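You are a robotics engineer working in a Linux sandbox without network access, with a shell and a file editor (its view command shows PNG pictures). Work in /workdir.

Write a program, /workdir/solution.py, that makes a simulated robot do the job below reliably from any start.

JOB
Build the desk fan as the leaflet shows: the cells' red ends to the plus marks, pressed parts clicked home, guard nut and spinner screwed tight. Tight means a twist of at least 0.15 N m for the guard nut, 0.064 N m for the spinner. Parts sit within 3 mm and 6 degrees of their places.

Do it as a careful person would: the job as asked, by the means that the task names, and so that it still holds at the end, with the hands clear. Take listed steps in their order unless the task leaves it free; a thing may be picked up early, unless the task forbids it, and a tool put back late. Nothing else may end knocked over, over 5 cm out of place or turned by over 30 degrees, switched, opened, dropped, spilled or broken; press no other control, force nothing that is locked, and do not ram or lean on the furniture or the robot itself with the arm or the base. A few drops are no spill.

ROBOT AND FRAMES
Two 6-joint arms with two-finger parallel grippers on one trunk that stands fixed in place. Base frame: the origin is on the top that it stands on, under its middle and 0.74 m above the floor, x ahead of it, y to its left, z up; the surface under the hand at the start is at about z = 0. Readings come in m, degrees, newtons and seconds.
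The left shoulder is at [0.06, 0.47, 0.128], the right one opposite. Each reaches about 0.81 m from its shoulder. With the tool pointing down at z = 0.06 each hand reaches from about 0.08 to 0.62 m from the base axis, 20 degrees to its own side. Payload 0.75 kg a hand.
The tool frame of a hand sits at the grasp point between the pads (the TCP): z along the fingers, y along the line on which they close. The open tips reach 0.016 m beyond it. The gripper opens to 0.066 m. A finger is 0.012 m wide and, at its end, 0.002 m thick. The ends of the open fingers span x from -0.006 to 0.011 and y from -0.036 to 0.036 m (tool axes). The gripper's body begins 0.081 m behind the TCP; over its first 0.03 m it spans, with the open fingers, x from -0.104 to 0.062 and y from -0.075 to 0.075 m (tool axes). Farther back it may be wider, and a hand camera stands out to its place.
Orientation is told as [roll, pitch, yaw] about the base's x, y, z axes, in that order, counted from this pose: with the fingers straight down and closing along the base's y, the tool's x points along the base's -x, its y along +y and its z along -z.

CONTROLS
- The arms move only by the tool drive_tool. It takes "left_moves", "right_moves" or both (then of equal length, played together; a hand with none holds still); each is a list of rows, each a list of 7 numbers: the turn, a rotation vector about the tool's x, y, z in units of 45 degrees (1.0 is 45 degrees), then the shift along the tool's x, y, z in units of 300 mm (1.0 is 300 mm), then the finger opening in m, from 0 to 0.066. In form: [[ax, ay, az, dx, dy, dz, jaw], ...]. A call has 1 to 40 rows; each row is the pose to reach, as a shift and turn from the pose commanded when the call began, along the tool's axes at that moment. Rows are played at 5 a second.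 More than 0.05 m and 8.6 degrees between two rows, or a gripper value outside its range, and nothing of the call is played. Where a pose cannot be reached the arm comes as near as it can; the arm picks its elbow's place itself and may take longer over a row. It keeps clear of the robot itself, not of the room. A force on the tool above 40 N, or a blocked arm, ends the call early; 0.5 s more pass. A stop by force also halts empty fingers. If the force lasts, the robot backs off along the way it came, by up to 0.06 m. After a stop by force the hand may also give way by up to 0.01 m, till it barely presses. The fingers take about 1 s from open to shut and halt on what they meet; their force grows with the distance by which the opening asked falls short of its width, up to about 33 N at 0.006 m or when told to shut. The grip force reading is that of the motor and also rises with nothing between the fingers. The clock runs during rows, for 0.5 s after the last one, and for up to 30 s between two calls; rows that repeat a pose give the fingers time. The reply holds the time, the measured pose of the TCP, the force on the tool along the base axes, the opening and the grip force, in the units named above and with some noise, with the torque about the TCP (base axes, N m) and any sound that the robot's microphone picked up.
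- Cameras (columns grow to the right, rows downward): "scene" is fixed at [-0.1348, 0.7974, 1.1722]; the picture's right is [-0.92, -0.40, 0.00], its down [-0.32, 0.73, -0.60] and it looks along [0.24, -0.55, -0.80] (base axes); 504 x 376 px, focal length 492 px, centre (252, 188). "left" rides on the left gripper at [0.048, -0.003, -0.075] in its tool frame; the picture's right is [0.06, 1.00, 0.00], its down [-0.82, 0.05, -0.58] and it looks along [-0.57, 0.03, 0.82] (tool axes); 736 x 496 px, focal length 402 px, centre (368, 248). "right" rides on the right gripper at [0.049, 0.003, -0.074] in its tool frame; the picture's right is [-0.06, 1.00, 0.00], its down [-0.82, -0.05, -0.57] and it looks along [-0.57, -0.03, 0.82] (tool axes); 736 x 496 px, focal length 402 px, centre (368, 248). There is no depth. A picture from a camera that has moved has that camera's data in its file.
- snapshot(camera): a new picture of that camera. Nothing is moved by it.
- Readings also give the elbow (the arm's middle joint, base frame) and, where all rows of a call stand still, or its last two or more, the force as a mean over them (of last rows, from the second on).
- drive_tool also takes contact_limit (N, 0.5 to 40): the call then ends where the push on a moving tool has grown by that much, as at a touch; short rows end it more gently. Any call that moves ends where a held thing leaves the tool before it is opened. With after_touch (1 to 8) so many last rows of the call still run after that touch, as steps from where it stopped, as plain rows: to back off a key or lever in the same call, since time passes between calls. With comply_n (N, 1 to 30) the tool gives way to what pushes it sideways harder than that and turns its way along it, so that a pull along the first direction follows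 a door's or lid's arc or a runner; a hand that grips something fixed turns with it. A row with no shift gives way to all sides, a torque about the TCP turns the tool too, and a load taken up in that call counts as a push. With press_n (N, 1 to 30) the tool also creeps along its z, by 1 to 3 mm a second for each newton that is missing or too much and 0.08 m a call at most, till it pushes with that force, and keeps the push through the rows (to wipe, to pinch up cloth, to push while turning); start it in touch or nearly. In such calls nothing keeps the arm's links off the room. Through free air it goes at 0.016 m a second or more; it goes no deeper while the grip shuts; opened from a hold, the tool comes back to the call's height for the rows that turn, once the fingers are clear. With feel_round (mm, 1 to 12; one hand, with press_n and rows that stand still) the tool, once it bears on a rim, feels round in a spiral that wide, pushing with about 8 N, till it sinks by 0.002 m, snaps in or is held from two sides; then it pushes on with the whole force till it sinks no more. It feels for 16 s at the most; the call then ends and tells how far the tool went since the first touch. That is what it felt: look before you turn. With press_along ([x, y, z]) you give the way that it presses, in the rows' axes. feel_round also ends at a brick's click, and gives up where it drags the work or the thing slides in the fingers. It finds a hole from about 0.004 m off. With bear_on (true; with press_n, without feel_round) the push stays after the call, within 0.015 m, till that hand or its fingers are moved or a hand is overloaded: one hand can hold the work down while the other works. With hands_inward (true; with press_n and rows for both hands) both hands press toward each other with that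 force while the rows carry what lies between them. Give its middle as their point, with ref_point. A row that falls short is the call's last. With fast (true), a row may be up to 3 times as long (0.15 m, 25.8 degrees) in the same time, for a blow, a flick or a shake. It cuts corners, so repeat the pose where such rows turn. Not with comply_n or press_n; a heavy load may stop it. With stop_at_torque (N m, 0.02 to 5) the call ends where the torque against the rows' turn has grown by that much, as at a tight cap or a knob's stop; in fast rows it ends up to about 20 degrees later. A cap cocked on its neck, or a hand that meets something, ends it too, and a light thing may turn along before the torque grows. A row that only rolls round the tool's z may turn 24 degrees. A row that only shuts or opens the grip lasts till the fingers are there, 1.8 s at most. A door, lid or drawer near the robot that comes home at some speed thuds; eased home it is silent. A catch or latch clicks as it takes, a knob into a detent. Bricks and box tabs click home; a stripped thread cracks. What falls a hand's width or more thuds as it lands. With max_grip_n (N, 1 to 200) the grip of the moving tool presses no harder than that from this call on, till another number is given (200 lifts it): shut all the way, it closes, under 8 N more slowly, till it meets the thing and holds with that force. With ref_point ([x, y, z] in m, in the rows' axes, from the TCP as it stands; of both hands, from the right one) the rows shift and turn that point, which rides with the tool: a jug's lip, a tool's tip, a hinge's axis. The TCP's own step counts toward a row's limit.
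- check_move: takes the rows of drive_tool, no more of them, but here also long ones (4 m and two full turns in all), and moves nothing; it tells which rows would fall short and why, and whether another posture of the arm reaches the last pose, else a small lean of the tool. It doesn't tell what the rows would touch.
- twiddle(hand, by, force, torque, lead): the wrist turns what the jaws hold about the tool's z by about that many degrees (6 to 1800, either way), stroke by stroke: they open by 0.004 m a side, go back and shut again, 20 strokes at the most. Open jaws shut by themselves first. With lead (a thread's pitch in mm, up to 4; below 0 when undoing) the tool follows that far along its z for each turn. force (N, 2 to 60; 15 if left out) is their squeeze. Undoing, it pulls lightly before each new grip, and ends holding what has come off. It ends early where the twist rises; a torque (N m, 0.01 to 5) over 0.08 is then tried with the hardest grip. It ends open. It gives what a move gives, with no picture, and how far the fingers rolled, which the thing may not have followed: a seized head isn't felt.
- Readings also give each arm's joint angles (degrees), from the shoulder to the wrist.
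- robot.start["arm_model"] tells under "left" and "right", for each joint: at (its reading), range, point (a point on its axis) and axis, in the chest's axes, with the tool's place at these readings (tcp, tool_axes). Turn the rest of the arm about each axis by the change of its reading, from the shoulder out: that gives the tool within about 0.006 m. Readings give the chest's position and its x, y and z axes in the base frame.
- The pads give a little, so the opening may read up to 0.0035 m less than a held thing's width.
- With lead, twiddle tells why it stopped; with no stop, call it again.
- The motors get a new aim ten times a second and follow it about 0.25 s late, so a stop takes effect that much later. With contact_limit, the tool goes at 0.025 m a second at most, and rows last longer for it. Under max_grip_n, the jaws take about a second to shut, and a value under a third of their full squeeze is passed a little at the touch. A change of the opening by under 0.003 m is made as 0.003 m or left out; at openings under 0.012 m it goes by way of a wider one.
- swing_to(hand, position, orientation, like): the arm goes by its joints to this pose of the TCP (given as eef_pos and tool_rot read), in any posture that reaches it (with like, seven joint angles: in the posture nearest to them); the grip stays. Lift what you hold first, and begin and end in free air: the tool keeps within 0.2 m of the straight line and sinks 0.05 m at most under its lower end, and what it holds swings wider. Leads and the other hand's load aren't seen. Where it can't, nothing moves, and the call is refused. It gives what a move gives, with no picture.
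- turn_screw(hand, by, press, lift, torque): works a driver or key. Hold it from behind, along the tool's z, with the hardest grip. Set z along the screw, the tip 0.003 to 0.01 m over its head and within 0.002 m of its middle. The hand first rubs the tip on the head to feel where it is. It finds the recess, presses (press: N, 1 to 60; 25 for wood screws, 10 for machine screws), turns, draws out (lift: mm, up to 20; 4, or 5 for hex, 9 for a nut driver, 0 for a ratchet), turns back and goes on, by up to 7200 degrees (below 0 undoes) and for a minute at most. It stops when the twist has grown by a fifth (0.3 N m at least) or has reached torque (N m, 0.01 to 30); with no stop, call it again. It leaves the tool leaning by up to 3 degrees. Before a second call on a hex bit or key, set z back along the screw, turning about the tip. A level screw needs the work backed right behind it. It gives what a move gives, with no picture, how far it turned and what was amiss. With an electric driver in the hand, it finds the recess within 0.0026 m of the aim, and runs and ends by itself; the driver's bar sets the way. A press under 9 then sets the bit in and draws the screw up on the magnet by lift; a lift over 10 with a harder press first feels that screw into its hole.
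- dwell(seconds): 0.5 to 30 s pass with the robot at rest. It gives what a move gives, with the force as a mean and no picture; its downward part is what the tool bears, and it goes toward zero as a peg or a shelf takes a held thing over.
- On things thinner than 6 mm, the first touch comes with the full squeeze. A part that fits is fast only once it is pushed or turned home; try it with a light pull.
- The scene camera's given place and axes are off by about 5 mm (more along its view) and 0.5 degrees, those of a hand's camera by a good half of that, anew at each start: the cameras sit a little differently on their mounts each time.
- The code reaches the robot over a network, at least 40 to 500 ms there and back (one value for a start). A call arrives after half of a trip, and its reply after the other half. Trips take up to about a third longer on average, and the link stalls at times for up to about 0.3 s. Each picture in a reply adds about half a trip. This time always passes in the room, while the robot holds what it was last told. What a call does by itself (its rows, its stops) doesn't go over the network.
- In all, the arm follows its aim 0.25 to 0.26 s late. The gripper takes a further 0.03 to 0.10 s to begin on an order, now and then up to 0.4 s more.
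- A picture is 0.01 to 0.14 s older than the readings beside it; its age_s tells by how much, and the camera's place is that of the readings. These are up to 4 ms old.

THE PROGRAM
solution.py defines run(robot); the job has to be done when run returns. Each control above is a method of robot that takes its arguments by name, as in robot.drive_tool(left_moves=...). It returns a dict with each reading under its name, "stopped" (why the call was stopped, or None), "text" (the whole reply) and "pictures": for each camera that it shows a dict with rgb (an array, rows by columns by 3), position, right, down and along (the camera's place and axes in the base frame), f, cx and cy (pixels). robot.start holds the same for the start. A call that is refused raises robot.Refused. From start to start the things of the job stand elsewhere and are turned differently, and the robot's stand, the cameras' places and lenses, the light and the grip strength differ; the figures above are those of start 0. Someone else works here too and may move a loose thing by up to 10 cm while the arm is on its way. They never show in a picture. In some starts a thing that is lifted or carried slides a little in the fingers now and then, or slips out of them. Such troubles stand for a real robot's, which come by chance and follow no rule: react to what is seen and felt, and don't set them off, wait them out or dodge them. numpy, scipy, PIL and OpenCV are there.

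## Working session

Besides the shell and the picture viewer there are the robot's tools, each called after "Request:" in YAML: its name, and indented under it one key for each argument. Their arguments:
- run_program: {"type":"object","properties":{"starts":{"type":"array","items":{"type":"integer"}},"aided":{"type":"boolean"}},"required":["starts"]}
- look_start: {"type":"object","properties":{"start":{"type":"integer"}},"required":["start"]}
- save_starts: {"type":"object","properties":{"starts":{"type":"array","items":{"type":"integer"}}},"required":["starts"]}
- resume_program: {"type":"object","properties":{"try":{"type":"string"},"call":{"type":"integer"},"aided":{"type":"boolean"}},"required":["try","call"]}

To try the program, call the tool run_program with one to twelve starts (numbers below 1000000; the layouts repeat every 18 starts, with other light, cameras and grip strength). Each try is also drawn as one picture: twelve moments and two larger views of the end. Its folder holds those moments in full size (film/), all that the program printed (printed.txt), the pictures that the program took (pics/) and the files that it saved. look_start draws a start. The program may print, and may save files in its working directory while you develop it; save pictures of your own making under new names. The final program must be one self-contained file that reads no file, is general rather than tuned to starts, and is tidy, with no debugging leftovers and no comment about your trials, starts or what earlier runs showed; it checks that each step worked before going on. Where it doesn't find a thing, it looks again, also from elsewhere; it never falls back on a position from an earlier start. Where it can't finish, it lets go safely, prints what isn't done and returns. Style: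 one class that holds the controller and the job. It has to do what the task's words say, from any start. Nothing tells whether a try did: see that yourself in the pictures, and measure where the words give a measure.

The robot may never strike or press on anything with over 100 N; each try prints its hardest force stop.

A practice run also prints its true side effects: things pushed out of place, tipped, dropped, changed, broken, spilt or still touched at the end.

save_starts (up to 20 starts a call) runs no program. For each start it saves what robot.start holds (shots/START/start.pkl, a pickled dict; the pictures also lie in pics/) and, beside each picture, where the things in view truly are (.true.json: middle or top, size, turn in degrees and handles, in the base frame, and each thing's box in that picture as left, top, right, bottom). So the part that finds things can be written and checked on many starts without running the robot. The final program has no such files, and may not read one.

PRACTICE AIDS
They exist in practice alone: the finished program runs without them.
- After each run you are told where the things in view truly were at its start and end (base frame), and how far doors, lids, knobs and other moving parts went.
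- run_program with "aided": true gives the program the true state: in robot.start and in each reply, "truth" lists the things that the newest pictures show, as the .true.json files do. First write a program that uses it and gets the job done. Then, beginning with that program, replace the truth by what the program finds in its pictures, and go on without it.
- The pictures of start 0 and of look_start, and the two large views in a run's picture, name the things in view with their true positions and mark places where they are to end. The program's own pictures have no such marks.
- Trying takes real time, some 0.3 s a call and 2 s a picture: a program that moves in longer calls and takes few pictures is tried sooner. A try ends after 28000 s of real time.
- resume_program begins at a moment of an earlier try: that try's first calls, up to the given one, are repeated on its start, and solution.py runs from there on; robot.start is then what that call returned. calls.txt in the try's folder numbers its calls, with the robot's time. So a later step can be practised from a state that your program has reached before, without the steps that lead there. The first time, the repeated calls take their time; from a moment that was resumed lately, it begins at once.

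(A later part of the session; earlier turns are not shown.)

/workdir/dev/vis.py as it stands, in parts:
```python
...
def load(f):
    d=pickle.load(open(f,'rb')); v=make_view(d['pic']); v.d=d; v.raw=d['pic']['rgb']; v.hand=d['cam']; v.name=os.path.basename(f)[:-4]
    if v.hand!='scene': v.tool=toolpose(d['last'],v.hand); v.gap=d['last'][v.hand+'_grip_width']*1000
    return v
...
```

```bash
cd /workdir; cut -c1-220 runs/030_start275/dev.txt | head -150
```

```text
[0 t0 r0 p0] ===== survey
[28 t61 r233 p12] walls [405, 686] fixtures [[27, -1, 108, 57], [202, -554, 125, 14], [282, 204, 51, 75], [280, -64, 42, 36], [555, 73, 24, 27], [546, 97, 18, 15], [576, -19, 68, 54], [580, 33, 15, 24]]
[28 t61 r233 p12] ===== place_foot
[28 t61 r237 p12] site [240.   5.] 180.0 ['yoke']
[28 t61 r239 p12] choose yoke [323.5  71.8   0. ] left lean 0 gap 42 score 13.4 q [-56.  31.  83.   0.  66. -60.]
[31 t101 r258 p13]   sight yoke 0.93 0.93 298  [-0.   0.2  0.1]
[33 t104 r260 p14]   sight yoke 0.87 0.91 340  [ 0.5 -0.5  0.1]
[46 t122 r273 p15]   held 0.81 338 [ 0.1 -0.1  0.   0.8 -0.1  0.2] gap 20.8
[48 t130 r280 p16]   held 0.80 338 [-0.  -0.   0.   0.1 -0.  -0. ] gap 20.8
[61 t148 r296 p17]   sight yoke 0.91 0.94 354  [-0.3 -0.6  0.1]
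[61 t148 r296 p17] choose foot [157.6  71.3   0. ] left lean 0 gap 44 score 13.2 q [-75.  14. 110.   0.  56. -81.]
[63 t156 r300 p18]   sight foot 0.97 0.96 500  [-0.3  0.3  0. ]
[65 t159 r303 p19]   sight foot 0.89 0.84 500  [ 0.1  0.2 -0. ]
[74 t172 r313 p20]   held 0.90 406 [-0.1  0.   0.1 -0.1 -0.3  0.1] gap 24.1
[76 t180 r320 p21]   held 0.84 406 [-0. -0.  0. -0. -0.  0.] gap 24.1
[87 t196 r334 p22]   sight foot 0.95 0.92 500  [-0.3 -0.2  0. ]
[89 t202 r338 p23]   sight foot 0.95 0.92 500  [-0.4  0.4 -0.1]
[91 t206 r342 p24]   sight foot 0.95 0.93 500  [-0.4  0.6 -0. ]
[93 t211 r345 p25]   sight foot 0.97 0.96 500  [-1.2  0.4  0.2]
[95 t220 r351 p26]   sight foot 0.94 0.92 500  [-0.3  0.1 -0. ]
[98 t231 r359 p27]   sight foot 0.98 0.97 500  [-0.5 -0.7 -0. ]
[100 t236 r363 p28]   sight foot 0.99 0.98 500  [-0.1 -0.5 -0. ]
[102 t240 r366 p29]   sight foot 0.99 0.99 500  [-0.5 -0.3 -0.1]
[104 t249 r372 p30]   sight foot 0.97 0.97 500  [-0.4 -0.8 -0.1]
[104 t249 r372 p30] calib [ 0.  -0.2 -0.  -0.3 -1.8  3.2 -0.1  1.3 -0.2  0.  -0.1 -0.2] [-0.  -0.  -0.2  0.3 -1.6  1.2 -0.9 -0.1  4.5  0.1 -0.1  0.1] 7.47
[104 t249 r372 p30]   truth foot [0.233, 0.038] -180.0 []
[104 t249 r372 p30] ===== cell0
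[104 t249 r372 p30] choose cell [188.4 234.    0. ] left lean 0 gap 38 score 13.4 q [-62.  -1. 135.   0.  47.  59.]
[107 t260 r379 p31]   sight cell 0.98 0.97 178  [ 0.1 -1.1  0. ]
[109 t263 r381 p32]   sight cell 0.82 0.88 248  [ 0.1 -0.8  0.1]
[117 t274 r389 p33]   held 0.85 203 [-0.1  0.   0.1 -0.   0.1  0.1] gap 16.3
[119 t278 r394 p34]   fan  foot 0.87/350 [ 0.8 -0.3 -0.3 -0.2]
[121 t281 r397 p35]   held 0.71 203 [-0.1  0.   0.  -0.1  0.  -0.3] gap 16.3
[121 t281 r397 p35]   fan  foot 0.93/350 [ 0.  -0.1  0.   0.1]
[125 t286 r403 p36]   held 0.71 202 [ 0.1 -0.   0.   0.   0.2 -0.1] gap 16.3
[125 t286 r403 p36]   fan  foot 0.93/350 [-0.1  0.3  0.  -0. ]
[143 t313 r431 p36]   push l 3 [ 0.3 -0.   3.9] F [ 3. -6. 13.] 9.5(0.7) t(0.8) 7.9(0.6) 6.0(0.2) t(1.1) 5.5(0.1) t(1.0) 4.4(0.3) t(1.2) 4.0(0.3) t(1.2) 3.9(0.2) t(1.1) 3.9(0.2) t(1.1)
[144 t315 r433 p36]   push l 7 [ 0.8 -0.2  3.8] F [-10.  -3.  11.] 
[145 t317 r435 p36]   push l 11 [1.3 0.2 3. ] F [-15.  -5.  14.] 
[146 t318 r437 p36]   push l 15 [5.9 1.8 0.2] F [-17. -11.  16.] 
[147 t320 r439 p36]   push l 15 [ 7.2  1.7 -1.1] F [-13. -13.  18.] 
[148 t320 r441 p37]   held 0.85 154 [ -4.6  -0.1  -3.7  -2.2 -11.6   0.1] gap 16.5
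   SETBACK the cell does not go in
[150 t325 r446 p37] RECOVER after the cell does not go in
[153 t330 r452 p38]   held 0.83 154 [-0.1  0.  -0.1  0.  -0.2  0. ] gap 16.5
[160 t342 r461 p39]   sight cell 0.97 0.97 198  [-0.5 -0.1 -0.1]
[160 t342 r461 p39] choose cell [180.5 239.6   0. ] left lean 0 gap 38 score 13.4 q [-63.  -3. 136.   0.  46.  59.]
[162 t344 r463 p40]   sight cell 0.85 0.97 248  [ 1.2 -0.2  0.1]
[164 t347 r466 p41]   sight cell 0.81 0.89 241  [-0.1  0.1  0.1]
[172 t357 r475 p42]   held 0.77 203 [0.4 0.  0.3 0.  0.1 0. ] gap 16.5
[174 t361 r479 p43]   fan NOMATCH foot 0.07/350 [0. 0. 0. 0.]
[177 t372 r491 p44]   fan NOMATCH foot 0.20/350 [0. 0. 0. 0.]
[177 t372 r491 p44]   fan NOMATCH foot 0.21/350 [0. 0. 0. 0.]
[179 t377 r497 p45]   fan  foot 0.62/350 [ 0.6 -0.2  0.8  5.2]
   SETBACK the fan had moved
[179 t377 r497 p45] RECOVER after the fan had moved
[184 t390 r511 p46]   held 0.79 202 [-0.1  0.  -0.   0.   0.  -0. ] gap 16.5
[192 t402 r523 p47]   sight cell 0.85 0.97 247  [ 0.9  0.6 -0.1]
[192 t402 r523 p47] choose cell [180.6 239.    0. ] left lean 0 gap 38 score 12.8 q [ -62.   -3.  137.    0.   46. -121.]
[194 t410 r528 p48]   sight cell 0.91 0.94 246  [-0.3 -0.2  0.2]
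[196 t412 r531 p49]   sight cell 0.87 0.90 246  [ 0.2  0.3 -0. ]
[204 t423 r541 p50]   held 0.79 199 [-0.8  0.  -0.1  0.   0.1  0. ] gap 16.5
[206 t426 r546 p51]   fan  foot 0.93/350 [0.7 3.3 0.7 2.4]
[208 t429 r550 p52]   held 0.82 201 [-0.6  0.1  1.4 -0.1 -0.8  0.1] gap 16.5
[208 t429 r550 p52]   fan  foot 0.61/333 [ 0.6 -0.9  0.7 -1.1]
[211 t433 r555 p53]   held 0.83 201 [-0.   0.1  0.   0.  -0.  -0.1] gap 16.5
[211 t433 r555 p53]   fan  foot 0.51/350 [-0.1 -0.   0.1 -0.3]
[226 t455 r578 p53]   push l 3 [-0.2 -0.5  3.2] F [ 2. -3.  7.] 10.3(1.3) 8.3(1.5) 7.2(1.2) 6.8(1.0) 5.3(0.7) 4.4(0.5) 4.1(0.4) 3.7(0.6) 3.3(0.6) 3.3(0.6) 3.3(0.6) 3.2(0.7)
   #227 drive_tool {'heard': 'snap'}
[227 t457 r580 p53]   push l 7 [7.7 4.8 2.2] F [-2. -8.  9.] 
[230 t462 r586 p53]   truth foot [0.221, 0.119] -154.0 [('cell', 0, -42, 40, -1)]
[230 t462 r586 p53] ===== cell1
   #232 check_move {'left hand would fall short': "row 7, 8 (row 7: the arm would meet the robot's body; short by 0.007 m and 0.0 degrees; no clear posture reaches the last pose from here; it does with the tool turned by
   #233 check_move {'left hand would fall short': "row 7, 8 (row 7: the arm would meet the robot's body; short by 0.008 m and 0.0 degrees; no clear posture reaches the last pose from here; it does with the tool turned by
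[234 t466 r589 p53] choose cell [222.4 496.4   0. ] left lean 10 gap 38 score 11.0 q [ 20. -16. 151. -10.  52. -45.] met 2
[236 t471 r594 p54]   sight cell 0.98 0.98 196  [-0.9 -3.4  0.1]
   #237 drive_tool {'left hand out of reach, approached as far as the arm can': "row 2 (row 2: the arm would meet the robot's body; short by 0.006 m and 0.0 degrees)"}
   SETBACK the left arm was held up on its way
[238 t474 r595 p54] RECOVER after the left arm was held up on its way
   #242 check_move {'left hand would fall short': "row 5, 6, 7, 8 (row 5: the arm would meet the robot's body; short by 0.009 m and 0.0 degrees; no clear posture reaches the last pose from here; it does with the tool tur
   #243 check_move {'left hand would fall short': "row 5, 6, 7, 8 (row 5: the arm would meet the robot's body; short by 0.014 m and 0.0 degrees; no clear posture reaches the last pose from here; it does with the tool tur
   #244 check_move {'left hand would fall short': "row 6, 7, 8 (row 6: the arm would meet the robot's body; short by 0.014 m and 0.0 degrees; no clear posture reaches the last pose from here; it does with the tool turned
   #245 check_move {'left hand would fall short': "row 5, 6, 7, 8 (row 5: the arm would meet the robot's body; short by 0.006 m and 0.0 degrees; no clear posture reaches the last pose from here; it does with the tool tur
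   #246 check_move {'left hand would fall short': "row 7, 8 (row 7: the arm would meet the robot's body; short by 0.017 m and 0.0 degrees; no clear posture reaches the last pose from here; it does with the tool turned by
   #247 check_move {'left hand would fall short': "row 6, 7, 8 (row 6: the arm would meet the robot's body; short by 0.011 m and 0.0 degrees; no clear posture reaches the last pose from here; it does with the tool turned
[248 t480 r601 p54] choose cell [219.5 498.2   0. ] left lean 30 gap 38 score 6.3 q [ 35.  -2. 144. -20.  65. -25.] met 6
[250 t486 r605 p55]   sight cell 0.99 0.99 196  [ 0.   0.3 -0. ]
   #251 drive_tool {'left hand out of reach, approached as far as the arm can': "row 4 (row 4: the arm would meet the robot's body; short by 0.01 m and 0.0 degrees)"}
   SETBACK the left arm was held up on its way
[252 t490 r607 p55] RECOVER after the left arm was held up on its way
   #256 check_move {'left hand would fall short': "row 5, 6, 7, 8 (row 5: the arm would meet the robot's body; short by 0.008 m and 0.0 degrees; no clear posture reaches the last pose from here; it does with the tool tur
   #257 check_move {'left hand would fall short': "row 5, 6, 7, 8 (row 5: the arm would meet the robot's body; short by 0.013 m and 0.0 degrees; no clear posture reaches the last pose from here; it does with the tool tur
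   #258 check_move {'left hand would fall short': "row 6, 7, 8 (row 6: the arm would meet the robot's body; short by 0.014 m and 0.0 degrees; no clear posture reaches the last pose from here; it does with the tool turned
   #259 check_move {'left hand would fall short': "row 5, 6, 7, 8 (row 5: the arm would meet the robot's body; short by 0.005 m and 0.0 degrees; no clear posture reaches the last pose from here; it does with the tool tur
   #260 check_move {'left hand would fall short': "row 5, 6, 7, 8 (row 5: the arm would meet the robot's body; short by 0.011 m and 0.0 degrees; no clear posture reaches the last pose from here; it does with the tool tur
   #261 check_move {'left hand would fall short': "row 7, 8 (row 7: the arm would meet the robot's body; short by 0.015 m and 0.0 degrees; no clear posture reaches the last pose from here; it does with the tool turned by
   #262 check_move {'left hand would fall short': "row 6, 7, 8 (row 6: the arm would meet the robot's body; short by 0.011 m and 0.0 degrees; no clear posture reaches the last pose from here; it does with the tool turned
[263 t496 r614 p55] choose cell [219.8 498.1   0. ] left lean 30 gap 38 score 6.3 q [ 35.  -2. 144. -20.  65. -25.] met 7
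[265 t503 r618 p56]   sight cell 0.99 0.99 196  [ 0.1 -0.3  0.1]
   #266 drive_tool {'left hand out of reach, approached as far as the arm can': "row 4 (row 4: the arm would meet the robot's body; short by 0.006 m and 0.0 degrees)"}
[268 t506 r621 p57]   sight cell 0.99 0.99 202  [-0.   0.3 -0. ]
[278 t520 r633 p58]   held 0.97 157 [-0.8  0.1 -1.1 -0.  -0.1  0.1] gap 16.5
[280 t525 r638 p59]   fan NOMATCH foot 0.27/307 cell 0.00/18 [0. 0. 0. 0.]
[283 t534 r650 p60]   fan  foot 0.77/350 cell 0.83/253 [ 2.   0.9  1.1 -1.4]
   SETBACK the fan had moved
[283 t534 r650 p60] RECOVER after the fan had moved
[288 t546 r663 p61]   held 0.98 158 [-0.1  0.  -0.  -0.1 -0.1  0.1] gap 16.5
[296 t558 r673 p62]   sight cell 0.99 0.99 196  [ 0.2  0.2 -0.1]
[296 t558 r673 p62] choose cell [282.1 339.4   0. ] left lean 0 gap 38 score 13.2 q [-31.  -3. 137.   0.  46.  77.]
[298 t565 r679 p63]   sight cell 0.89 0.97 222  [-0.1 -0.1 -0.1]
[300 t568 r682 p64]   sight cell 0.84 0.89 247  [-0.7 -0.4  0.1]
[307 t577 r690 p65]   held 0.82 202 [-0.2 -0.  -0.2  0.   0.1  0.1] gap 16.5
[309 t581 r694 p66]   fan  foot 0.73/350 cell 0.66/140 [ 1.5  1.6 -2.   0.4]
[311 t584 r697 p67]   held 0.70 202 [-0.   0.   0.  -0.1 -0.1 -0.3] gap 16.5
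[311 t584 r697 p67]   fan  foot 0.52/326 cell 0.92/106 [-0.8 -2.   0.9 -0.1]
[315 t589 r705 p68]   held 0.70 204 [-0.  -0.1  0.1 -0.1  0.2 -0.2] gap 16.5
[315 t589 r705 p68]   fan  foot 0.51/342 cell 0.57/145 [ 0.5 -0.3 -0.5  0.6]
   #330 drive_tool {'heard': 'snap'}
[334 t618 r731 p68]   truth foot [0.228, 0.124] -157.0 [('cell', 2, -17, 40, 0), ('cell', 0, -43, 25, 0)]
[334 t618 r731 p68] ===== lid0
[334 t618 r731 p68] choose lid [431.3  76.9   0. ] left lean 0 gap 66 score 8.1 q [-47.  44.  60.   0.  76.  58.]
[336 t621 r734 p69]   sight lid 1.00 1.00 208  [-0.2 -1.  -0. ]
[338 t624 r736 p70]   sight lid 1.00 1.00 212  [ 0.  -0.3  0. ]
[348 t639 r745 p70]   sink 10 [-0.4  0.4 -1.4]
[352 t644 r750 p71]   held 1.00 192 [-0.1  0.1 -0.2 -0.1 -0.2 -0.2] gap 58.0
[354 t650 r756 p72]   fan  foot 0.83/215 cell 0.70/69 cell 0.61/165 [-1.5  2.4 -1.  -0.9]
[356 t654 r760 p73]   held 0.97 192 [ 0.   0.1  0.   0.  -0.  -0. ] gap 58.0
[356 t654 r760 p73]   fan  foot 0.63/185 [-0.5  0.7 -1.7 -0.7]
[358 t656 r763 p74]   held 0.93 193 [-0.1 -0.   0.1  0.   0.   0. ] gap 58.0
[358 t656 r763 p74]   fan  foot 0.68/188 [0.3 0.1 0.1 0.5]
[377 t684 r795 p74]   push l 3 [0.6 0.6 4.9] F [-1.  4.  6.] 10.6(0.7) t(0.6) 8.6(0.3) t(0.8) 8.1(1.1) t(1.4) 7.8(1.2) t(1.5) 4.6(0.5) t(1.3) 4.0(1.4) t(2.0) 8.5(0.8) t(0.8) 8.5(0.8) t(1.0) 8.5(1.3) t(1.0) 6.0(0.8) t(0.8
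[378 t686 r797 p74]   push l 7 [0.6 0.9 4.6] F [-1.  2. 11.] 
   #379 drive_tool {'heard': 'snap'}
[379 t687 r798 p74]   push l 11 [0.5 0.7 3.6] F [ 1. -2. 16.] 
[382 t693 r803 p74]   truth foot [0.227, 0.123] -157.0 [('cell', 0, -16, 24, 0), ('cell', 0, -43, 25, 0), ('lid', -3, -28, 41, 179)]
[382 t693 r803 p74] ===== knob0
[384 t696 r806 p74] choose knob [239.5 381.7   0. ] left lean 0 gap 42 score 13.9 q [-26. -13. 148.   0.  45.  -8.]
[386 t699 r808 p75]   sight knob 0.64 0.80 152  [-0.2  0.  -0. ]
[388 t702 r811 p76]   sight knob 0.72 0.92 178  [ 0. -0. -0.]
[396 t713 r819 p77]   held 0.70 110 [-0.2  0.1  0.7  0.   0.   0. ] gap 20.8
[398 t717 r825 p78]   fan  foot 0.95/321 lid 0.93/43 [-0.7  0.7  3.  -0.9]
[400 t720 r828 p79]   held 0.75 110 [-0.   0.  -0.  -0.1 -0.   0. ] gap 20.8
[400 t720 r828 p79]   fan  foot 0.87/341 [-0.   0.4 -1.5 -0.2]
[404 t724 r834 p80]   held 0.73 111 [ 0.   0.  -0.  -0.1 -0.   0. ] gap 20.8
[404 t724 r834 p80]   fan  foot 0.86/319 [ 0.4 -0.3  0.6  0.5]
[414 t739 r848 p80]   sink 10 [0.3 0.5 0.3]
[422 t751 r861 p80]   push l 3 [0.1 0.2 0.2] F [ 2. -7. 12.] 9.7(1.6) t(1.4) 7.5(1.1) t(1.0) 6.2(1.0) t(0.3) 1.3(0.4)
   #423 drive_tool {'heard': 'snap'}
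[423 t753 r863 p80]   push l 7 [-0.1  0.3 -0.6] F [ 3. -7. 17.] 
[426 t758 r868 p80]   truth foot [0.229, 0.122] -158.0 [('lid', 0, -30, 29, -180), ('knob', 47, 53, 48, -15)]
```

View /workdir/runs/030_start275/film.png

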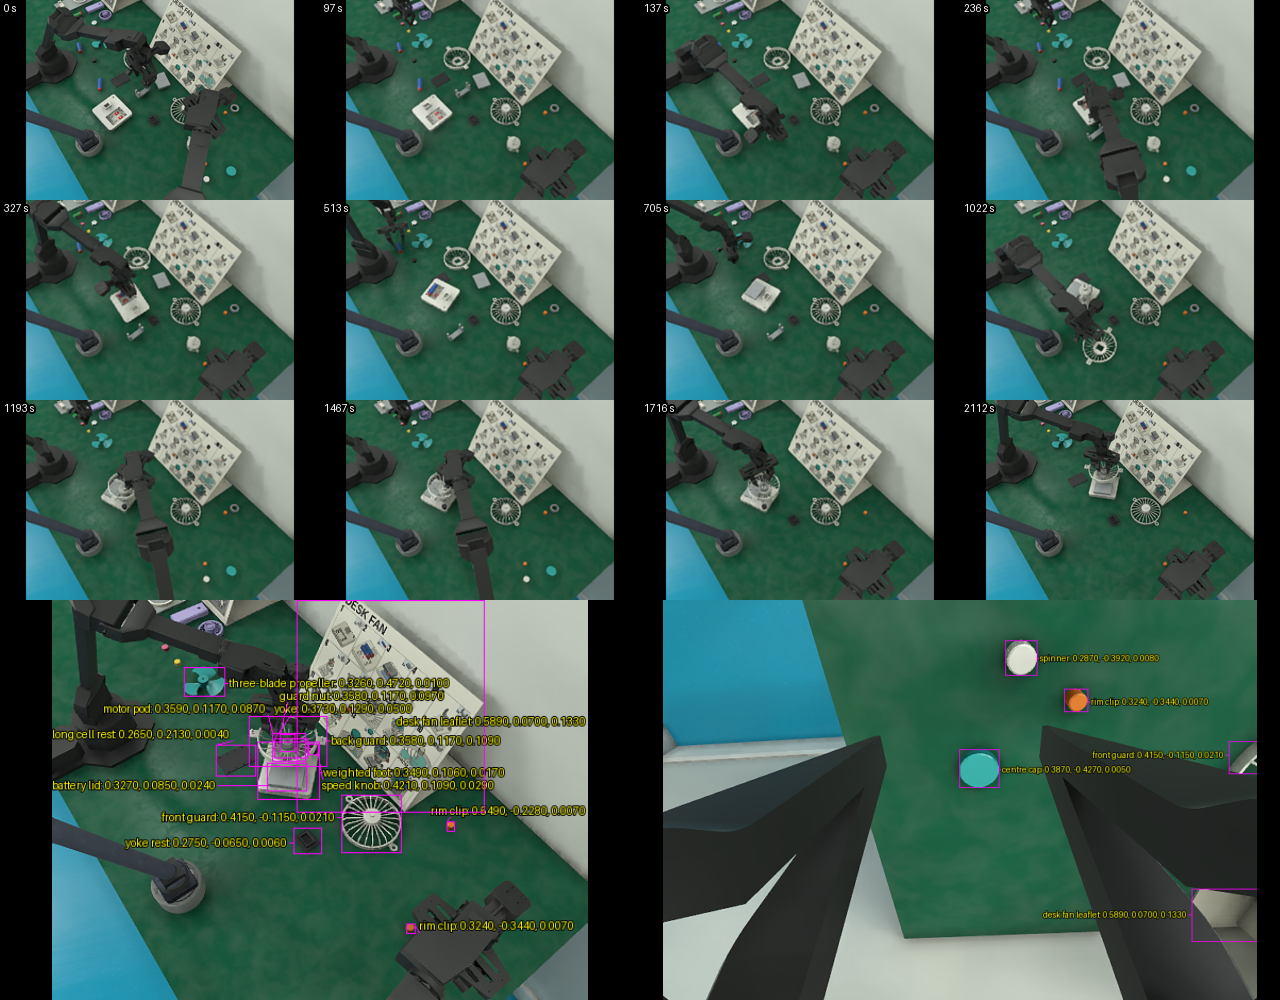

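```bash
cd /workdir/dev; cat nv.py | head -40; cat > t70.py <<'E'
import sys,glob,pickle,numpy as np
run=sys.argv[1]; names=sys.argv[2].split(','); last=None
for f in sorted(glob.glob('/workdir/runs/%s/[0-9]*.pkl'%run)):
    d=pickle.load(open(f,'rb'))
    T=[(t['name'],np.round(1000*np.array(t['centre'])).astype(int).tolist(),t['yaw'],t.get('tilt')) for t in d['truth'] or [] if any(n in t['name'] for n in names)]
    if T and T!=last: print(f.split('/')[-1][:-4],d['n'],T); last=T
E
python t70.py 030_start275 foot; cut -c1-200 ../runs/030_start275/dev.txt | sed -n 175,290p
```

```text
from pfit import *
TRUE = {'weighted foot':'foot','long cell':'cell','battery lid':'lid','speed knob':'knob','yoke':'yoke','motor pod':'pod','back guard':'back guard','guard nut':'nut','three-blade propeller':'propeller','spinner':'spinner','front guard':'front guard','rim clip':'clip','centre cap':'cap'}
def nload(f, arms=None):
    d=pickle.load(open(f,'rb')); v=make_view(d['pic']); v.d=d; v.raw=d['pic']['rgb']; v.name=os.path.basename(f)[:-4]
    v.arm=arms[d['arm']['name']] if arms else SimpleNamespace(**d['arm']); v.joints=d['joints']; v.gap=d['gap']; return reorient(v)
def reorient(v):
    a=v.arm; v.tool,v.read=forward(a.name,v.joints+a.offsets[:6]),camera_of(a,v.joints); v.pose=v.read.copy(); v.mask=finger_mask(v,v.tool,v.gap); v.sigmas=2*SIGHT_SIGMAS
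    return v
def files(run,pat='*'): return sorted(glob.glob(f'/workdir/runs/{run}*/[0-9][0-9][0-9]_{pat}.pkl'))
def nearest(v,name):
    return min([p for p in v.d['parts'] if p[0]==name],key=lambda p:norm(project(v,p[2][:3,3])-(368,170)))[2]
_bal={}
def bload(f, arms=None):
    """with white balance from the run's first picture of that hand"""
    v=nload(f,arms); key=(os.path.dirname(f),v.arm.name)
    if key not in _bal:
        if 'balance' in v.d['arm']: _bal[key]=v.d['arm']['balance']
        else: w=nload(sorted(glob.glob(key[0]+'/[0-9][0-9][0-9]_%s_*.pkl'%v.arm.name[0]))[0]); _bal[key]=white_balance(w,w.tool,w.gap)
    v.image=make_view(v.d['pic'],_bal[key]).image; return v
def L(run,n,arms=None): return bload(glob.glob(f'/workdir/runs/{run}/{n:03d}_*.pkl')[0],arms)
class U(pickle.Unpickler):
    def find_class(s,m,n):
        try: return super().find_class(m,n)
        except Exception: return SimpleNamespace
def cp(run,name): return U(open(f'/workdir/runs/{run}/cp_{name}.pkl','rb')).load()
001_l_survey 5 [('weighted foot', [150, 71, 17], 6.0, 0)]
020_l_place_foot 74 [('weighted foot', [150, 75, 45], 6.0, 1)]
021_l_place_foot 76 [('weighted foot', [235, 38, 40], 180.0, 0)]
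022_l_place_foot 87 [('weighted foot', [233, 38, 17], -180.0, 0)]
037_l_cell0 148 [('weighted foot', [235, 40, 17], 180.0, 0)]
038_l_cell0 153 [('weighted foot', [221, 119, 20], -154.0, 2)]
054_l_cell1 236 [('weighted foot', [228, 124, 20], -157.0, 2)]
069_l_lid0 336 [('weighted foot', [227, 123, 20], -157.0, 2)]
075_l_knob0 386 [('weighted foot', [229, 122, 20], -158.0, 2)]
081_l_yoke0 428 [('weighted foot', [230, 122, 20], -158.0, 2)]
087_r_pod0 473 [('weighted foot', [228, 123, 20], -157.0, 2)]
092_l_backguard0 521 [('weighted foot', [228, 122, 20], -158.0, 3)]
097_l_backguard0 565 [('weighted foot', [228, 123, 20], -157.0, 3)]
103_l_backguard0 582 [('weighted foot', [228, 123, 20], -157.0, 2)]
118_r_backguard0 698 [('weighted foot', [227, 123, 20], -157.0, 3)]
126_l_backguard0 724 [('weighted foot', [227, 123, 20], -157.0, 2)]
134_r_backguard0 787 [('weighted foot', [226, 124, 20], -156.0, 2)]
150_r_backguard0 874 [('weighted foot', [226, 124, 20], -155.0, 2)]
166_r_backguard0 951 [('weighted foot', [225, 125, 20], -154.0, 2)]
172_r_nut0 986 [('weighted foot', [224, 125, 20], -154.0, 2)]
174_l_nut0 1012 [('weighted foot', [222, 128, 20], -152.0, 2)]
175_l_nut0 1036 [('weighted foot', [219, 131, 20], -150.0, 2)]
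176_l_nut0 1053 [('weighted foot', [218, 133, 20], -150.0, 3)]
177_l_nut0 1069 [('weighted foot', [216, 135, 20], -149.0, 3)]
178_l_nut0 1083 [('weighted foot', [214, 137, 20], -148.0, 3)]
179_l_nut0 1117 [('weighted foot', [210, 143, 20], -146.0, 3)]
188_l_nut0 1142 [('weighted foot', [213, 132, 42], -146.0, 9)]
[488 t859 r962 p91]   held 0.76 500 [-0.  0.  0. -0. -0. -0.] gap 50.8
[488 t859 r962 p91]   fan  foot 0.71/116 lid 0.75/146 yoke 0.38/26 [ 1.  -0.3  0.5 -0.6]
[503 t882 r979 p91]   push r 3 [-1.6 -2.2 14.7] F [2. 6. 4.] 18.9(1.7) t(0.7) 19.4(0.5) 18.7(0.7) t(0.7)
[504 t884 r981 p91]   push r 3 [-1.6 -1.5 10.8] F [3. 8. 6.] 
[505 t885 r983 p91]   push r 3 [-1.  -1.6  7.8] F [-1. -5. -0.] 
[506 t887 r984 p91]   push r 3 [-1.  -1.7  6.7] F [ -3. -12.  -1.] 
[507 t889 r986 p91]   push r 7 [ 0.1 -2.3  4.1] F [ 1. -2.  4.] 
[508 t891 r988 p91]   push r 7 [ 0.7 -2.6  3.6] F [ -2. -13.   2.] 
[509 t892 r990 p91]   push r 11 [ 0.8 -3.1  2.1] F [ 6. 15. 17.] 
[510 t894 r992 p91]   push r 11 [ 0.8 -3.   2.1] F [ 1. -2. 13.] 
[511 t896 r994 p91]   push r 15 [ 0.7 -3.1  1.9] F [ 6.  8. 17.] 
[512 t898 r996 p91]   push r 19 [ 0.8 -3.6  1.7] F [10. 19. 25.] 
   #513 drive_tool {'stopped': 'stopped in row 5 (right hand): the force on the tool passed its limit at 40 N (the readings are from after the stop); the commanded pose is now the measured one', 'hear
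[515 t903 r1000 p91]   push r 23 [ 0.2 -2.7  1.4] F [ 6. 16.  2.] 
[518 t909 r1005 p91]   truth foot [0.228, 0.123] -157.0 [('yoke', 1, 35, 52, 0), ('pod', 0, 34, 116, -180)]
[518 t909 r1005 p91] ===== backguard0
[518 t909 r1005 p91] choose back guard [412.  249.7   0. ] left lean 0 gap 23 score 13.5 q [-38.  12. 113.   0.  55.  51.]
[521 t921 r1012 p92]   sight back guard 0.92 0.91 500  [ 0.1 -0.2 -0.1]
[523 t923 r1016 p93]   sight back guard 0.91 0.88 500  [-0.1  0.3  0. ]
[530 t933 r1024 p94]   held 0.87 322 [ 0.   0.1  0.1  0.  -0.1  0.1] gap 1.9
[532 t941 r1035 p95]   held 0.89 323 [ 0.  -0.   0.   0.2 -0.  -0. ] gap 1.9
[532 t941 r1035 p95]   fan  foot 0.73/106 lid 0.47/113 yoke 0.57/191 pod 0.43/350 [-1.5  0.5 -1.9  0.1]
[539 t950 r1045 p96]   held 0.89 323 [-0.  0. -0.  0. -0.  0.] gap 1.9
[539 t950 r1045 p96]   fan  foot 0.69/107 lid 0.30/64 yoke 0.66/181 pod 0.53/350 [ 1.2 -0.1 -0.7  0.6]
[560 t981 r1078 p96]   push l 3 [-0.1  0.3  3.2] F [ 2. -6. 10.] 12.8(0.5) 8.1(1.4) t(1.2) 4.3(0.8) t(0.5) 3.9(1.6) t(0.6) 3.5(1.0) t(0.7) 3.8(0.7) 3.8(0.1) 2.0(2.6) t(0.1) 4.3(1.1) t(1.0)
[561 t983 r1080 p96]   push l 3 [-0.3  0.4  2.6] F [-3.  7.  5.] 
[565 t989 r1085 p97]   fan  foot 0.73/142 lid 0.81/131 yoke 0.50/233 pod 0.48/314 back  0.91/350 [-0.9 -0.5  4.2  0.4] miss back guard [ 1.4 -0.5  4.5  2.   1.   0. ] rise 0.0
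[567 t993 r1089 p98]   fan  foot 0.90/200 lid 0.79/78 knob 0.41/130 yoke 0.68/302 pod 0.71/310 back  0.95/350 [-0.5  1.9 -2.1 -1.3] miss back guard [-0.  -1.4  4.3  2.2  1.2  1.2] rise 0.0
   SETBACK the back guard sits askew
[567 t993 r1089 p98] RECOVER after the back guard sits askew
[568 t993 r1091 p99]   fan  foot 0.83/200 lid 0.79/78 knob 0.45/131 yoke 0.69/302 pod 0.70/310 ? 0.97/350 [-0.1  0.  -0.3 -0.2] miss back guard [-0.  -1.4  4.3  2.2  1.2  1.3] rise 0.0
[570 t997 r1093 p100]   fan  foot 0.86/204 lid 0.77/93 knob 0.42/130 yoke 0.66/297 pod 0.76/311 ? 0.94/350 [ 0.4 -1.6 -0.2  0.1] miss back guard [-0.1 -1.5  3.8  1.9  1.2  1.1] rise 0.0
[570 t997 r1094 p100] choose back guard [245.5  93.   95.1] left lean 0 gap 15 score 11.1 q [-63.   1. 108.   1.  69. -87.]
[572 t1002 r1097 p101]   fan  foot 0.67/160 lid 0.65/187 yoke 0.55/82 pod 0.52/276 ? 0.91/350 [-0.5  0.2  0.8 -0.8] miss back guard [ 0.7 -1.   4.4  2.1  1.1  2. ] rise 0.0
[574 t1005 r1100 p102]   fan  foot 0.65/117 lid 0.80/160 yoke 0.45/129 pod 0.47/300 ? 0.90/350 [ 1.  -0.9  0.1  1.2] miss back guard [ 0.3 -0.8  4.1  2.   1.2  0.8] rise 0.0
[582 t1016 r1109 p103]   held 0.84 308 [-0.1  0.   0.5  0.   0.  -0.7] gap 1.9
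[584 t1022 r1115 p104]   held 0.82 309 [ 0.   0.  -0.  -0.1  0.1 -0. ] gap 1.9
[596 t1040 r1128 p105]   sight back guard 0.91 0.90 472  [-0.4 -0.9  0.2]
[596 t1040 r1128 p105] choose back guard [ 160.2 -139.9   -0. ] right lean 0 gap 23 score 13.6 q [ 65.   2. 127.   0.  51.  41.]
[599 t1049 r1135 p106]   sight back guard 0.93 0.95 500  [0.  0.4 0.1]
[601 t1052 r1137 p107]   sight back guard 0.84 0.88 500  [-0.3  0.1 -0.1]
[611 t1066 r1147 p108]   held 0.90 306 [ 0.  -0.   0.5 -0.1 -0.   0.6] gap 1.9
[613 t1072 r1154 p109]   held 0.89 306 [ 0. -0.  0.  0.  0.  0.] gap 1.9
[613 t1072 r1154 p109]   fan  foot 0.87/135 lid 0.37/38 yoke 0.60/98 pod 0.58/350 [ 1.2  0.5 -2.7  1.1]
[616 t1076 r1158 p110]   held 0.89 305 [ 0.  0.  0. -0.  0.  0.] gap 1.9
[616 t1076 r1158 p110]   fan  foot 0.84/142 yoke 0.77/106 pod 0.57/330 [-0.1 -0.   0.2  0. ]
[626 t1091 r1176 p110]   sink 10 [ 0.5 -0.5 -0.2]
[638 t1108 r1198 p110]   push r 3 [ 0.  -0.6  3.8] F [ -6. -16.  -2.] 13.8(0.8) t(0.2) 8.1(1.0) t(0.6) 4.0(1.0) t(0.9) 4.0(0.8) t(1.2) 3.7(1.4) t(1.5) 5.9(0.1)
[639 t1110 r1200 p110]   push r 3 [ 0.2 -0.6  3.5] F [ -7. -15.   2.] 
   SETBACK the back guard does not go in
[641 t1114 r1204 p110] RECOVER after the back guard does not go in
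[644 t1121 r1212 p111]   held 0.90 305 [ 0.  0.  0. -0. -0.  0.] gap 1.9
[653 t1135 r1226 p112]   sight back guard 0.90 0.91 473  [-0.1 -0.6 -0.2]
[653 t1135 r1226 p112] choose back guard [ 160.6 -139.2   -0. ] right lean 0 gap 23 score 13.6 q [ 65.   2. 127.   0.  51.  42.]
[655 t1138 r1229 p113]   sight back guard 0.93 0.94 500  [-0.1  0.3  0.1]
[657 t1140 r1233 p114]   sight back guard 0.84 0.89 500  [-0.   0.1 -0.2]
[665 t1151 r1241 p115]   held 0.92 309 [-0.2 -0.   0.6 -0.3 -0.1  0.8] gap 1.9
[667 t1158 r1249 p116]   held 0.86 310 [ 0.  -0.   0.   0.1  0.  -0. ] gap 1.9
[667 t1158 r1250 p116]   fan  foot 0.79/139 lid 0.35/31 yoke 0.72/93 pod 0.62/350 [ 0.4  0.2 -0.2  0.2]
[670 t1161 r1254 p117]   held 0.88 310 [ 0.  0.  0. -0.  0.  0.] gap 1.9
[670 t1161 r1254 p117]   fan  foot 0.81/144 lid 0.42/19 yoke 0.69/103 pod 0.60/333 [-0.3 -0.4  0.3  0.1]
[684 t1182 r1274 p117]   sink 14 [1.2 0.3 1.1]
[693 t1195 r1291 p117]   push r 3 [ 0.2 -0.6  1.7] F [ -7. -20.  -1.] 6.0(1.1) t(1.2) 3.2(0.5) 3.4(0.3) 3.1(0.8) t(0.8) 3.1(0.8) t(0.4)
[694 t1197 r1293 p117]   push r 3 [ 0.3 -0.5  1.7] F [ -8. -21.  -0.] 
[698 t1203 r1299 p118]   fan  foot 0.77/155 lid 0.92/105 yoke 0.60/131 pod 0.65/316 back  0.91/350 [-0.9 -0.   3.8 -0.1] miss back guard [ 1.1 -0.1  4.1  1.9  1.1  1. ] rise 0.0
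[700 t1207 r1303 p119]   fan  foot 0.77/181 lid 0.82/298 yoke 0.67/269 pod 0.65/308 back  0.95/350 [-0.4 -0.3 -0.5 -0.3] miss back guard [1.3 0.1 4.5 2.2 1.3 1.3] rise 0.0
   SETBACK the back guard sits askew
[700 t1207 r1303 p119] RECOVER after the back guard sits askew
[703 t1211 r1305 p120]   fan NOMATCH  [0. 0. 0. 0.] miss back guard [0. 0. 0. 0. 0. 0.] rise 0.0
[706 t1219 r1311 p121]   fan  foot 0.52/267 lid 0.67/350 knob 0.00/126 yoke 0.43/339 pod 0.52/350 [ 0.7 -0.9 -1.3  0.1]
[706 t1219 r1312 p121]   fan  foot 0.67/267 lid 0.62/350 knob 0.01/130 yoke 0.43/350 pod 0.51/350 [1.  6.2 0.3 5.6]
[708 t1222 r1314 p122]   fan  foot 0.89/213 lid 0.70/70 knob 0.48/127 yoke 0.66/315 pod 0.77/320 ? 0.92/350 [ 0.5  0.2 -1.4 -0. ] miss back guard [ 0.2 -0.1  4.4  2.   1.2  1.4] rise 0.0
[710 t1227 r1318 p123]   fan  foot 0.91/219 lid 0.84/201 knob 0.40/168 yoke 0.54/189 pod 0.62/290 ? 0.94/350 [-0.2 -0.9  0.1  0.3] miss back guard [0.4 0.1 4.5 2.  1.3 1.4] rise 0.0
[710 t1227 r1318 p123] choose back guard [246.   91.2  95.8] left lean 0 gap 15 score 11.1 q [-64.   1. 108.   1.  69. -89.]
[712 t1231 r1321 p124]   fan  foot 0.63/153 lid 0.56/188 yoke 0.58/86 pod 0.54/276 ? 0.91/350 [-1.3  0.5  0.  -1.5] miss back guard [ 0.7 -0.   4.3  2.   1.3  2.8] rise 0.0
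[714 t1233 r1323 p125]   fan  foot 0.45/114 lid 0.72/160 yoke 0.56/120 pod 0.49/312 ? 0.87/350 [ 1.6 -0.5  0.4  0.8] miss back guard [0.2 0.  4.1 2.1 1.2 1.9] rise 0.0
[724 t1247 r1335 p126]   held 0.86 310 [-0.4 -0.1  0.6 -0.1 -0.   0.9] gap 1.9
[726 t1253 r1344 p127]   held 0.84 310 [-0.1  0.  -0.  -0.2  0.   0. ] gap 1.9
[737 t1269 r1359 p128]   sight back guard 0.89 0.87 441  [ 0.3  0.1 -0.4]
[737 t1269 r1359 p128] choose back guard [ 160.9 -141.    -0. ] right lean 0 gap 23 score 13.5 q [ 79.  17. 106.   0.  57.  54.]
[740 t1279 r1366 p129]   sight back guard 0.92 0.93 500  [-0.   0.3  0.1]
[742 t1282 r1368 p130]   sight back guard 0.91 0.92 500  [ 0.1 -0.1 -0.1]
[752 t1297 r1376 p130]   sink 10 [-0.8 -0.  -0.2]
[756 t1302 r1381 p131]   held 0.91 323 [ 0.4  0.1  0.3  0.4 -0.1  0.3] gap 1.9
[758 t1311 r1390 p132]   held 0.89 322 [ 0.   0.   0.  -0.1 -0.   0. ] gap 1.9
[758 t1311 r1390 p132]   fan  foot 0.76/97 lid 0.47/108 knob 0.81/108 yoke 0.61/193 pod 0.51/350 [ 0.5  0.3 -3.1  0.2]
[762 t1316 r1397 p133]   held 0.88 323 [ 0. -0.  0.  0. -0. -0.] gap 1.9
[762 t1316 r1397 p133]   fan  foot 0.81/114 lid 0.36/33 knob 0.79/109 yoke 0.77/162 pod 0.54/334 [-0.3 -0.1  0.2  0.3]
[781 t1344 r1428 p133]   push r 3 [ 1.4 -0.7  0.7] F [-1. -4.  5.] 12.6(0.9) t(1.2) 13.5(0.2) 8.7(0.4) 7.6(1.3) t(1.4) 5.7(0.8) t(0.0) 4.1(1.1) t(1.1) 3.4(0.8) t(0.3) 3.3(0.4) 2.6(0.5) 2.3(0.6)
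[782 t1346 r1430 p133]   push r 3 [ 1.2 -1.4 -1.6] F [ 7. 16. 12.] 
[783 t1348 r1432 p133]   push r 3 [ 1.5 -1.  -1.9] F [ 6. 10. 13.] 
[787 t1354 r1438 p134]   fan  foot 0.87/180 lid 0.80/150 knob 0.54/122 yoke 0.65/215 pod 0.65/299 back  0.91/350 [ 0.3 -0.7  3.1  0.8] miss back guard [-0.1 -0.9  2.3  2.2 -1.4  0.7] rise 0.0
[789 t1360 r1442 p135]   fan  foot 0.80/200 lid 0.85/288 knob 0.67/43 yoke 0.71/250 pod 0.67/301 back  0.93/350 [-0.4 -0.4 -0.3  0.1] miss back guard [-1.2 -1.5  2.7  2.  -1.3  0.7] rise 0.0
   SETBACK the back guard sits askew
[789 t1360 r1442 p135] RECOVER after the back guard sits askew
[792 t1364 r1445 p136]   fan NOMATCH  [0. 0. 0. 0.] miss back guard [0. 0. 0. 0. 0. 0.] rise 0.0
[795 t1372 r1451 p137]   fan  foot 0.76/267 lid 0.65/350 knob 0.05/123 yoke 0.40/340 pod 0.43/350 [0.1 4.1 0.2 0. ]
[797 t1375 r1454 p138]   fan  foot 0.88/209 lid 0.83/46 knob 0.45/124 yoke 0.71/316 pod 0.68/350 ? 0.92/350 [-0.1  0.4 -0.7 -0.6] miss back guard [-0.4 -1.5  2.6  2.2 -1.2  1.1] rise 0.0
[799 t1380 r1458 p139]   fan  foot 0.89/211 lid 0.87/201 knob 0.47/180 yoke 0.67/209 pod 0.61/343 ? 0.92/350 [ 0.3 -1.5 -0.2  0.4] miss back guard [-0.3 -1.5  2.7  2.3 -1.2  0.8] rise 0.0
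[799 t1380 r1458 p139] choose back guard [245.7  90.   94. ] left lean 0 gap 15 score 11.1 q [-64.   4. 103.   1.  75. -89.]
[801 t1384 r1461 p140]   fan  foot 0.66/165 lid 0.63/191 yoke 0.65/92 pod 0.51/342 ? 0.92/350 [-1.1 -0.2  1.3 -1.1] miss back guard [ 0.1 -1.2  2.5  2.2 -1.2  1.9] rise 0.0
[803 t1386 r1463 p141]   fan  foot 0.38/103 lid 0.37/163 yoke 0.75/92 pod 0.60/350 ? 0.89/350 [ 0.3  1.2 -1.  -1.2] miss back guard [ 0.3 -0.4  2.5  2.1 -1.3  2.9] rise 0.0
[812 t1398 r1471 p142]   held 0.86 309 [-0.1  0.1  0.4  0.2 -0.  -0.7] gap 1.9
[814 t1404 r1477 p143]   held 0.83 308 [-0.   0.  -0.  -0.1  0.1 -0. ] gap 1.9
[822 t1416 r1486 p144]   sight back guard 0.91 0.89 449  [ 0.3  1.5 -0.1]
[822 t1416 r1486 p144] choose back guard [ 160.2 -138.4   -0. ] right lean 0 gap 23 score 13.6 q [ 65.   2. 127.   0.  51.  40.]
[825 t1426 r1491 p145]   sight back guard 0.93 0.93 500  [ 0.2 -0.6  0.1]
[827 t1428 r1493 p146]   sight back guard 0.87 0.89 500  [ 0.1  0.3 -0.1]
[836 t1440 r1500 p147]   held 0.89 308 [-0.   0.1  0.5 -0.1 -0.1  0. ] gap 1.9
[838 t1446 r1507 p148]   held 0.83 309 [-0.  -0.   0.   0.1 -0.  -0. ] gap 1.9
[838 t1446 r1507 p148]   fan  foot 0.75/153 lid 0.12/24 yoke 0.63/93 pod 0.58/334 [ 1.1 -1.3 -2.3  3. ]
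[846 t1457 r1517 p149]   held 0.85 309 [-0.  0.  0. -0.  0.  0.] gap 1.9
[846 t1457 r1517 p149]   fan  foot 0.83/143 lid 0.24/21 yoke 0.69/101 pod 0.59/339 [ 0.1 -0.2 -0.3  0.1]
[868 t1490 r1550 p149]   push r 3 [-0.5 -0.6  4. ] F [1. 4. 5.] 13.2(1.3) t(1.3) 13.2(1.3) t(1.3) 7.6(0.8) t(0.6) 7.3(1.1) t(0.9) 5.9(0.9) t(0.5) 5.2(0.9) t(0.7) 4.7(0.3) 2.5(1.0) t(0.6) 3.1(0.3) 5.6(
[869 t1491 r1552 p149]   push r 3 [ 0.2 -1.3  1.9] F [ 8. 13. 11.] 
[870 t1493 r1554 p149]   push r 3 [ 0.4 -1.   1.8] F [ 7. 12. 11.] 
```

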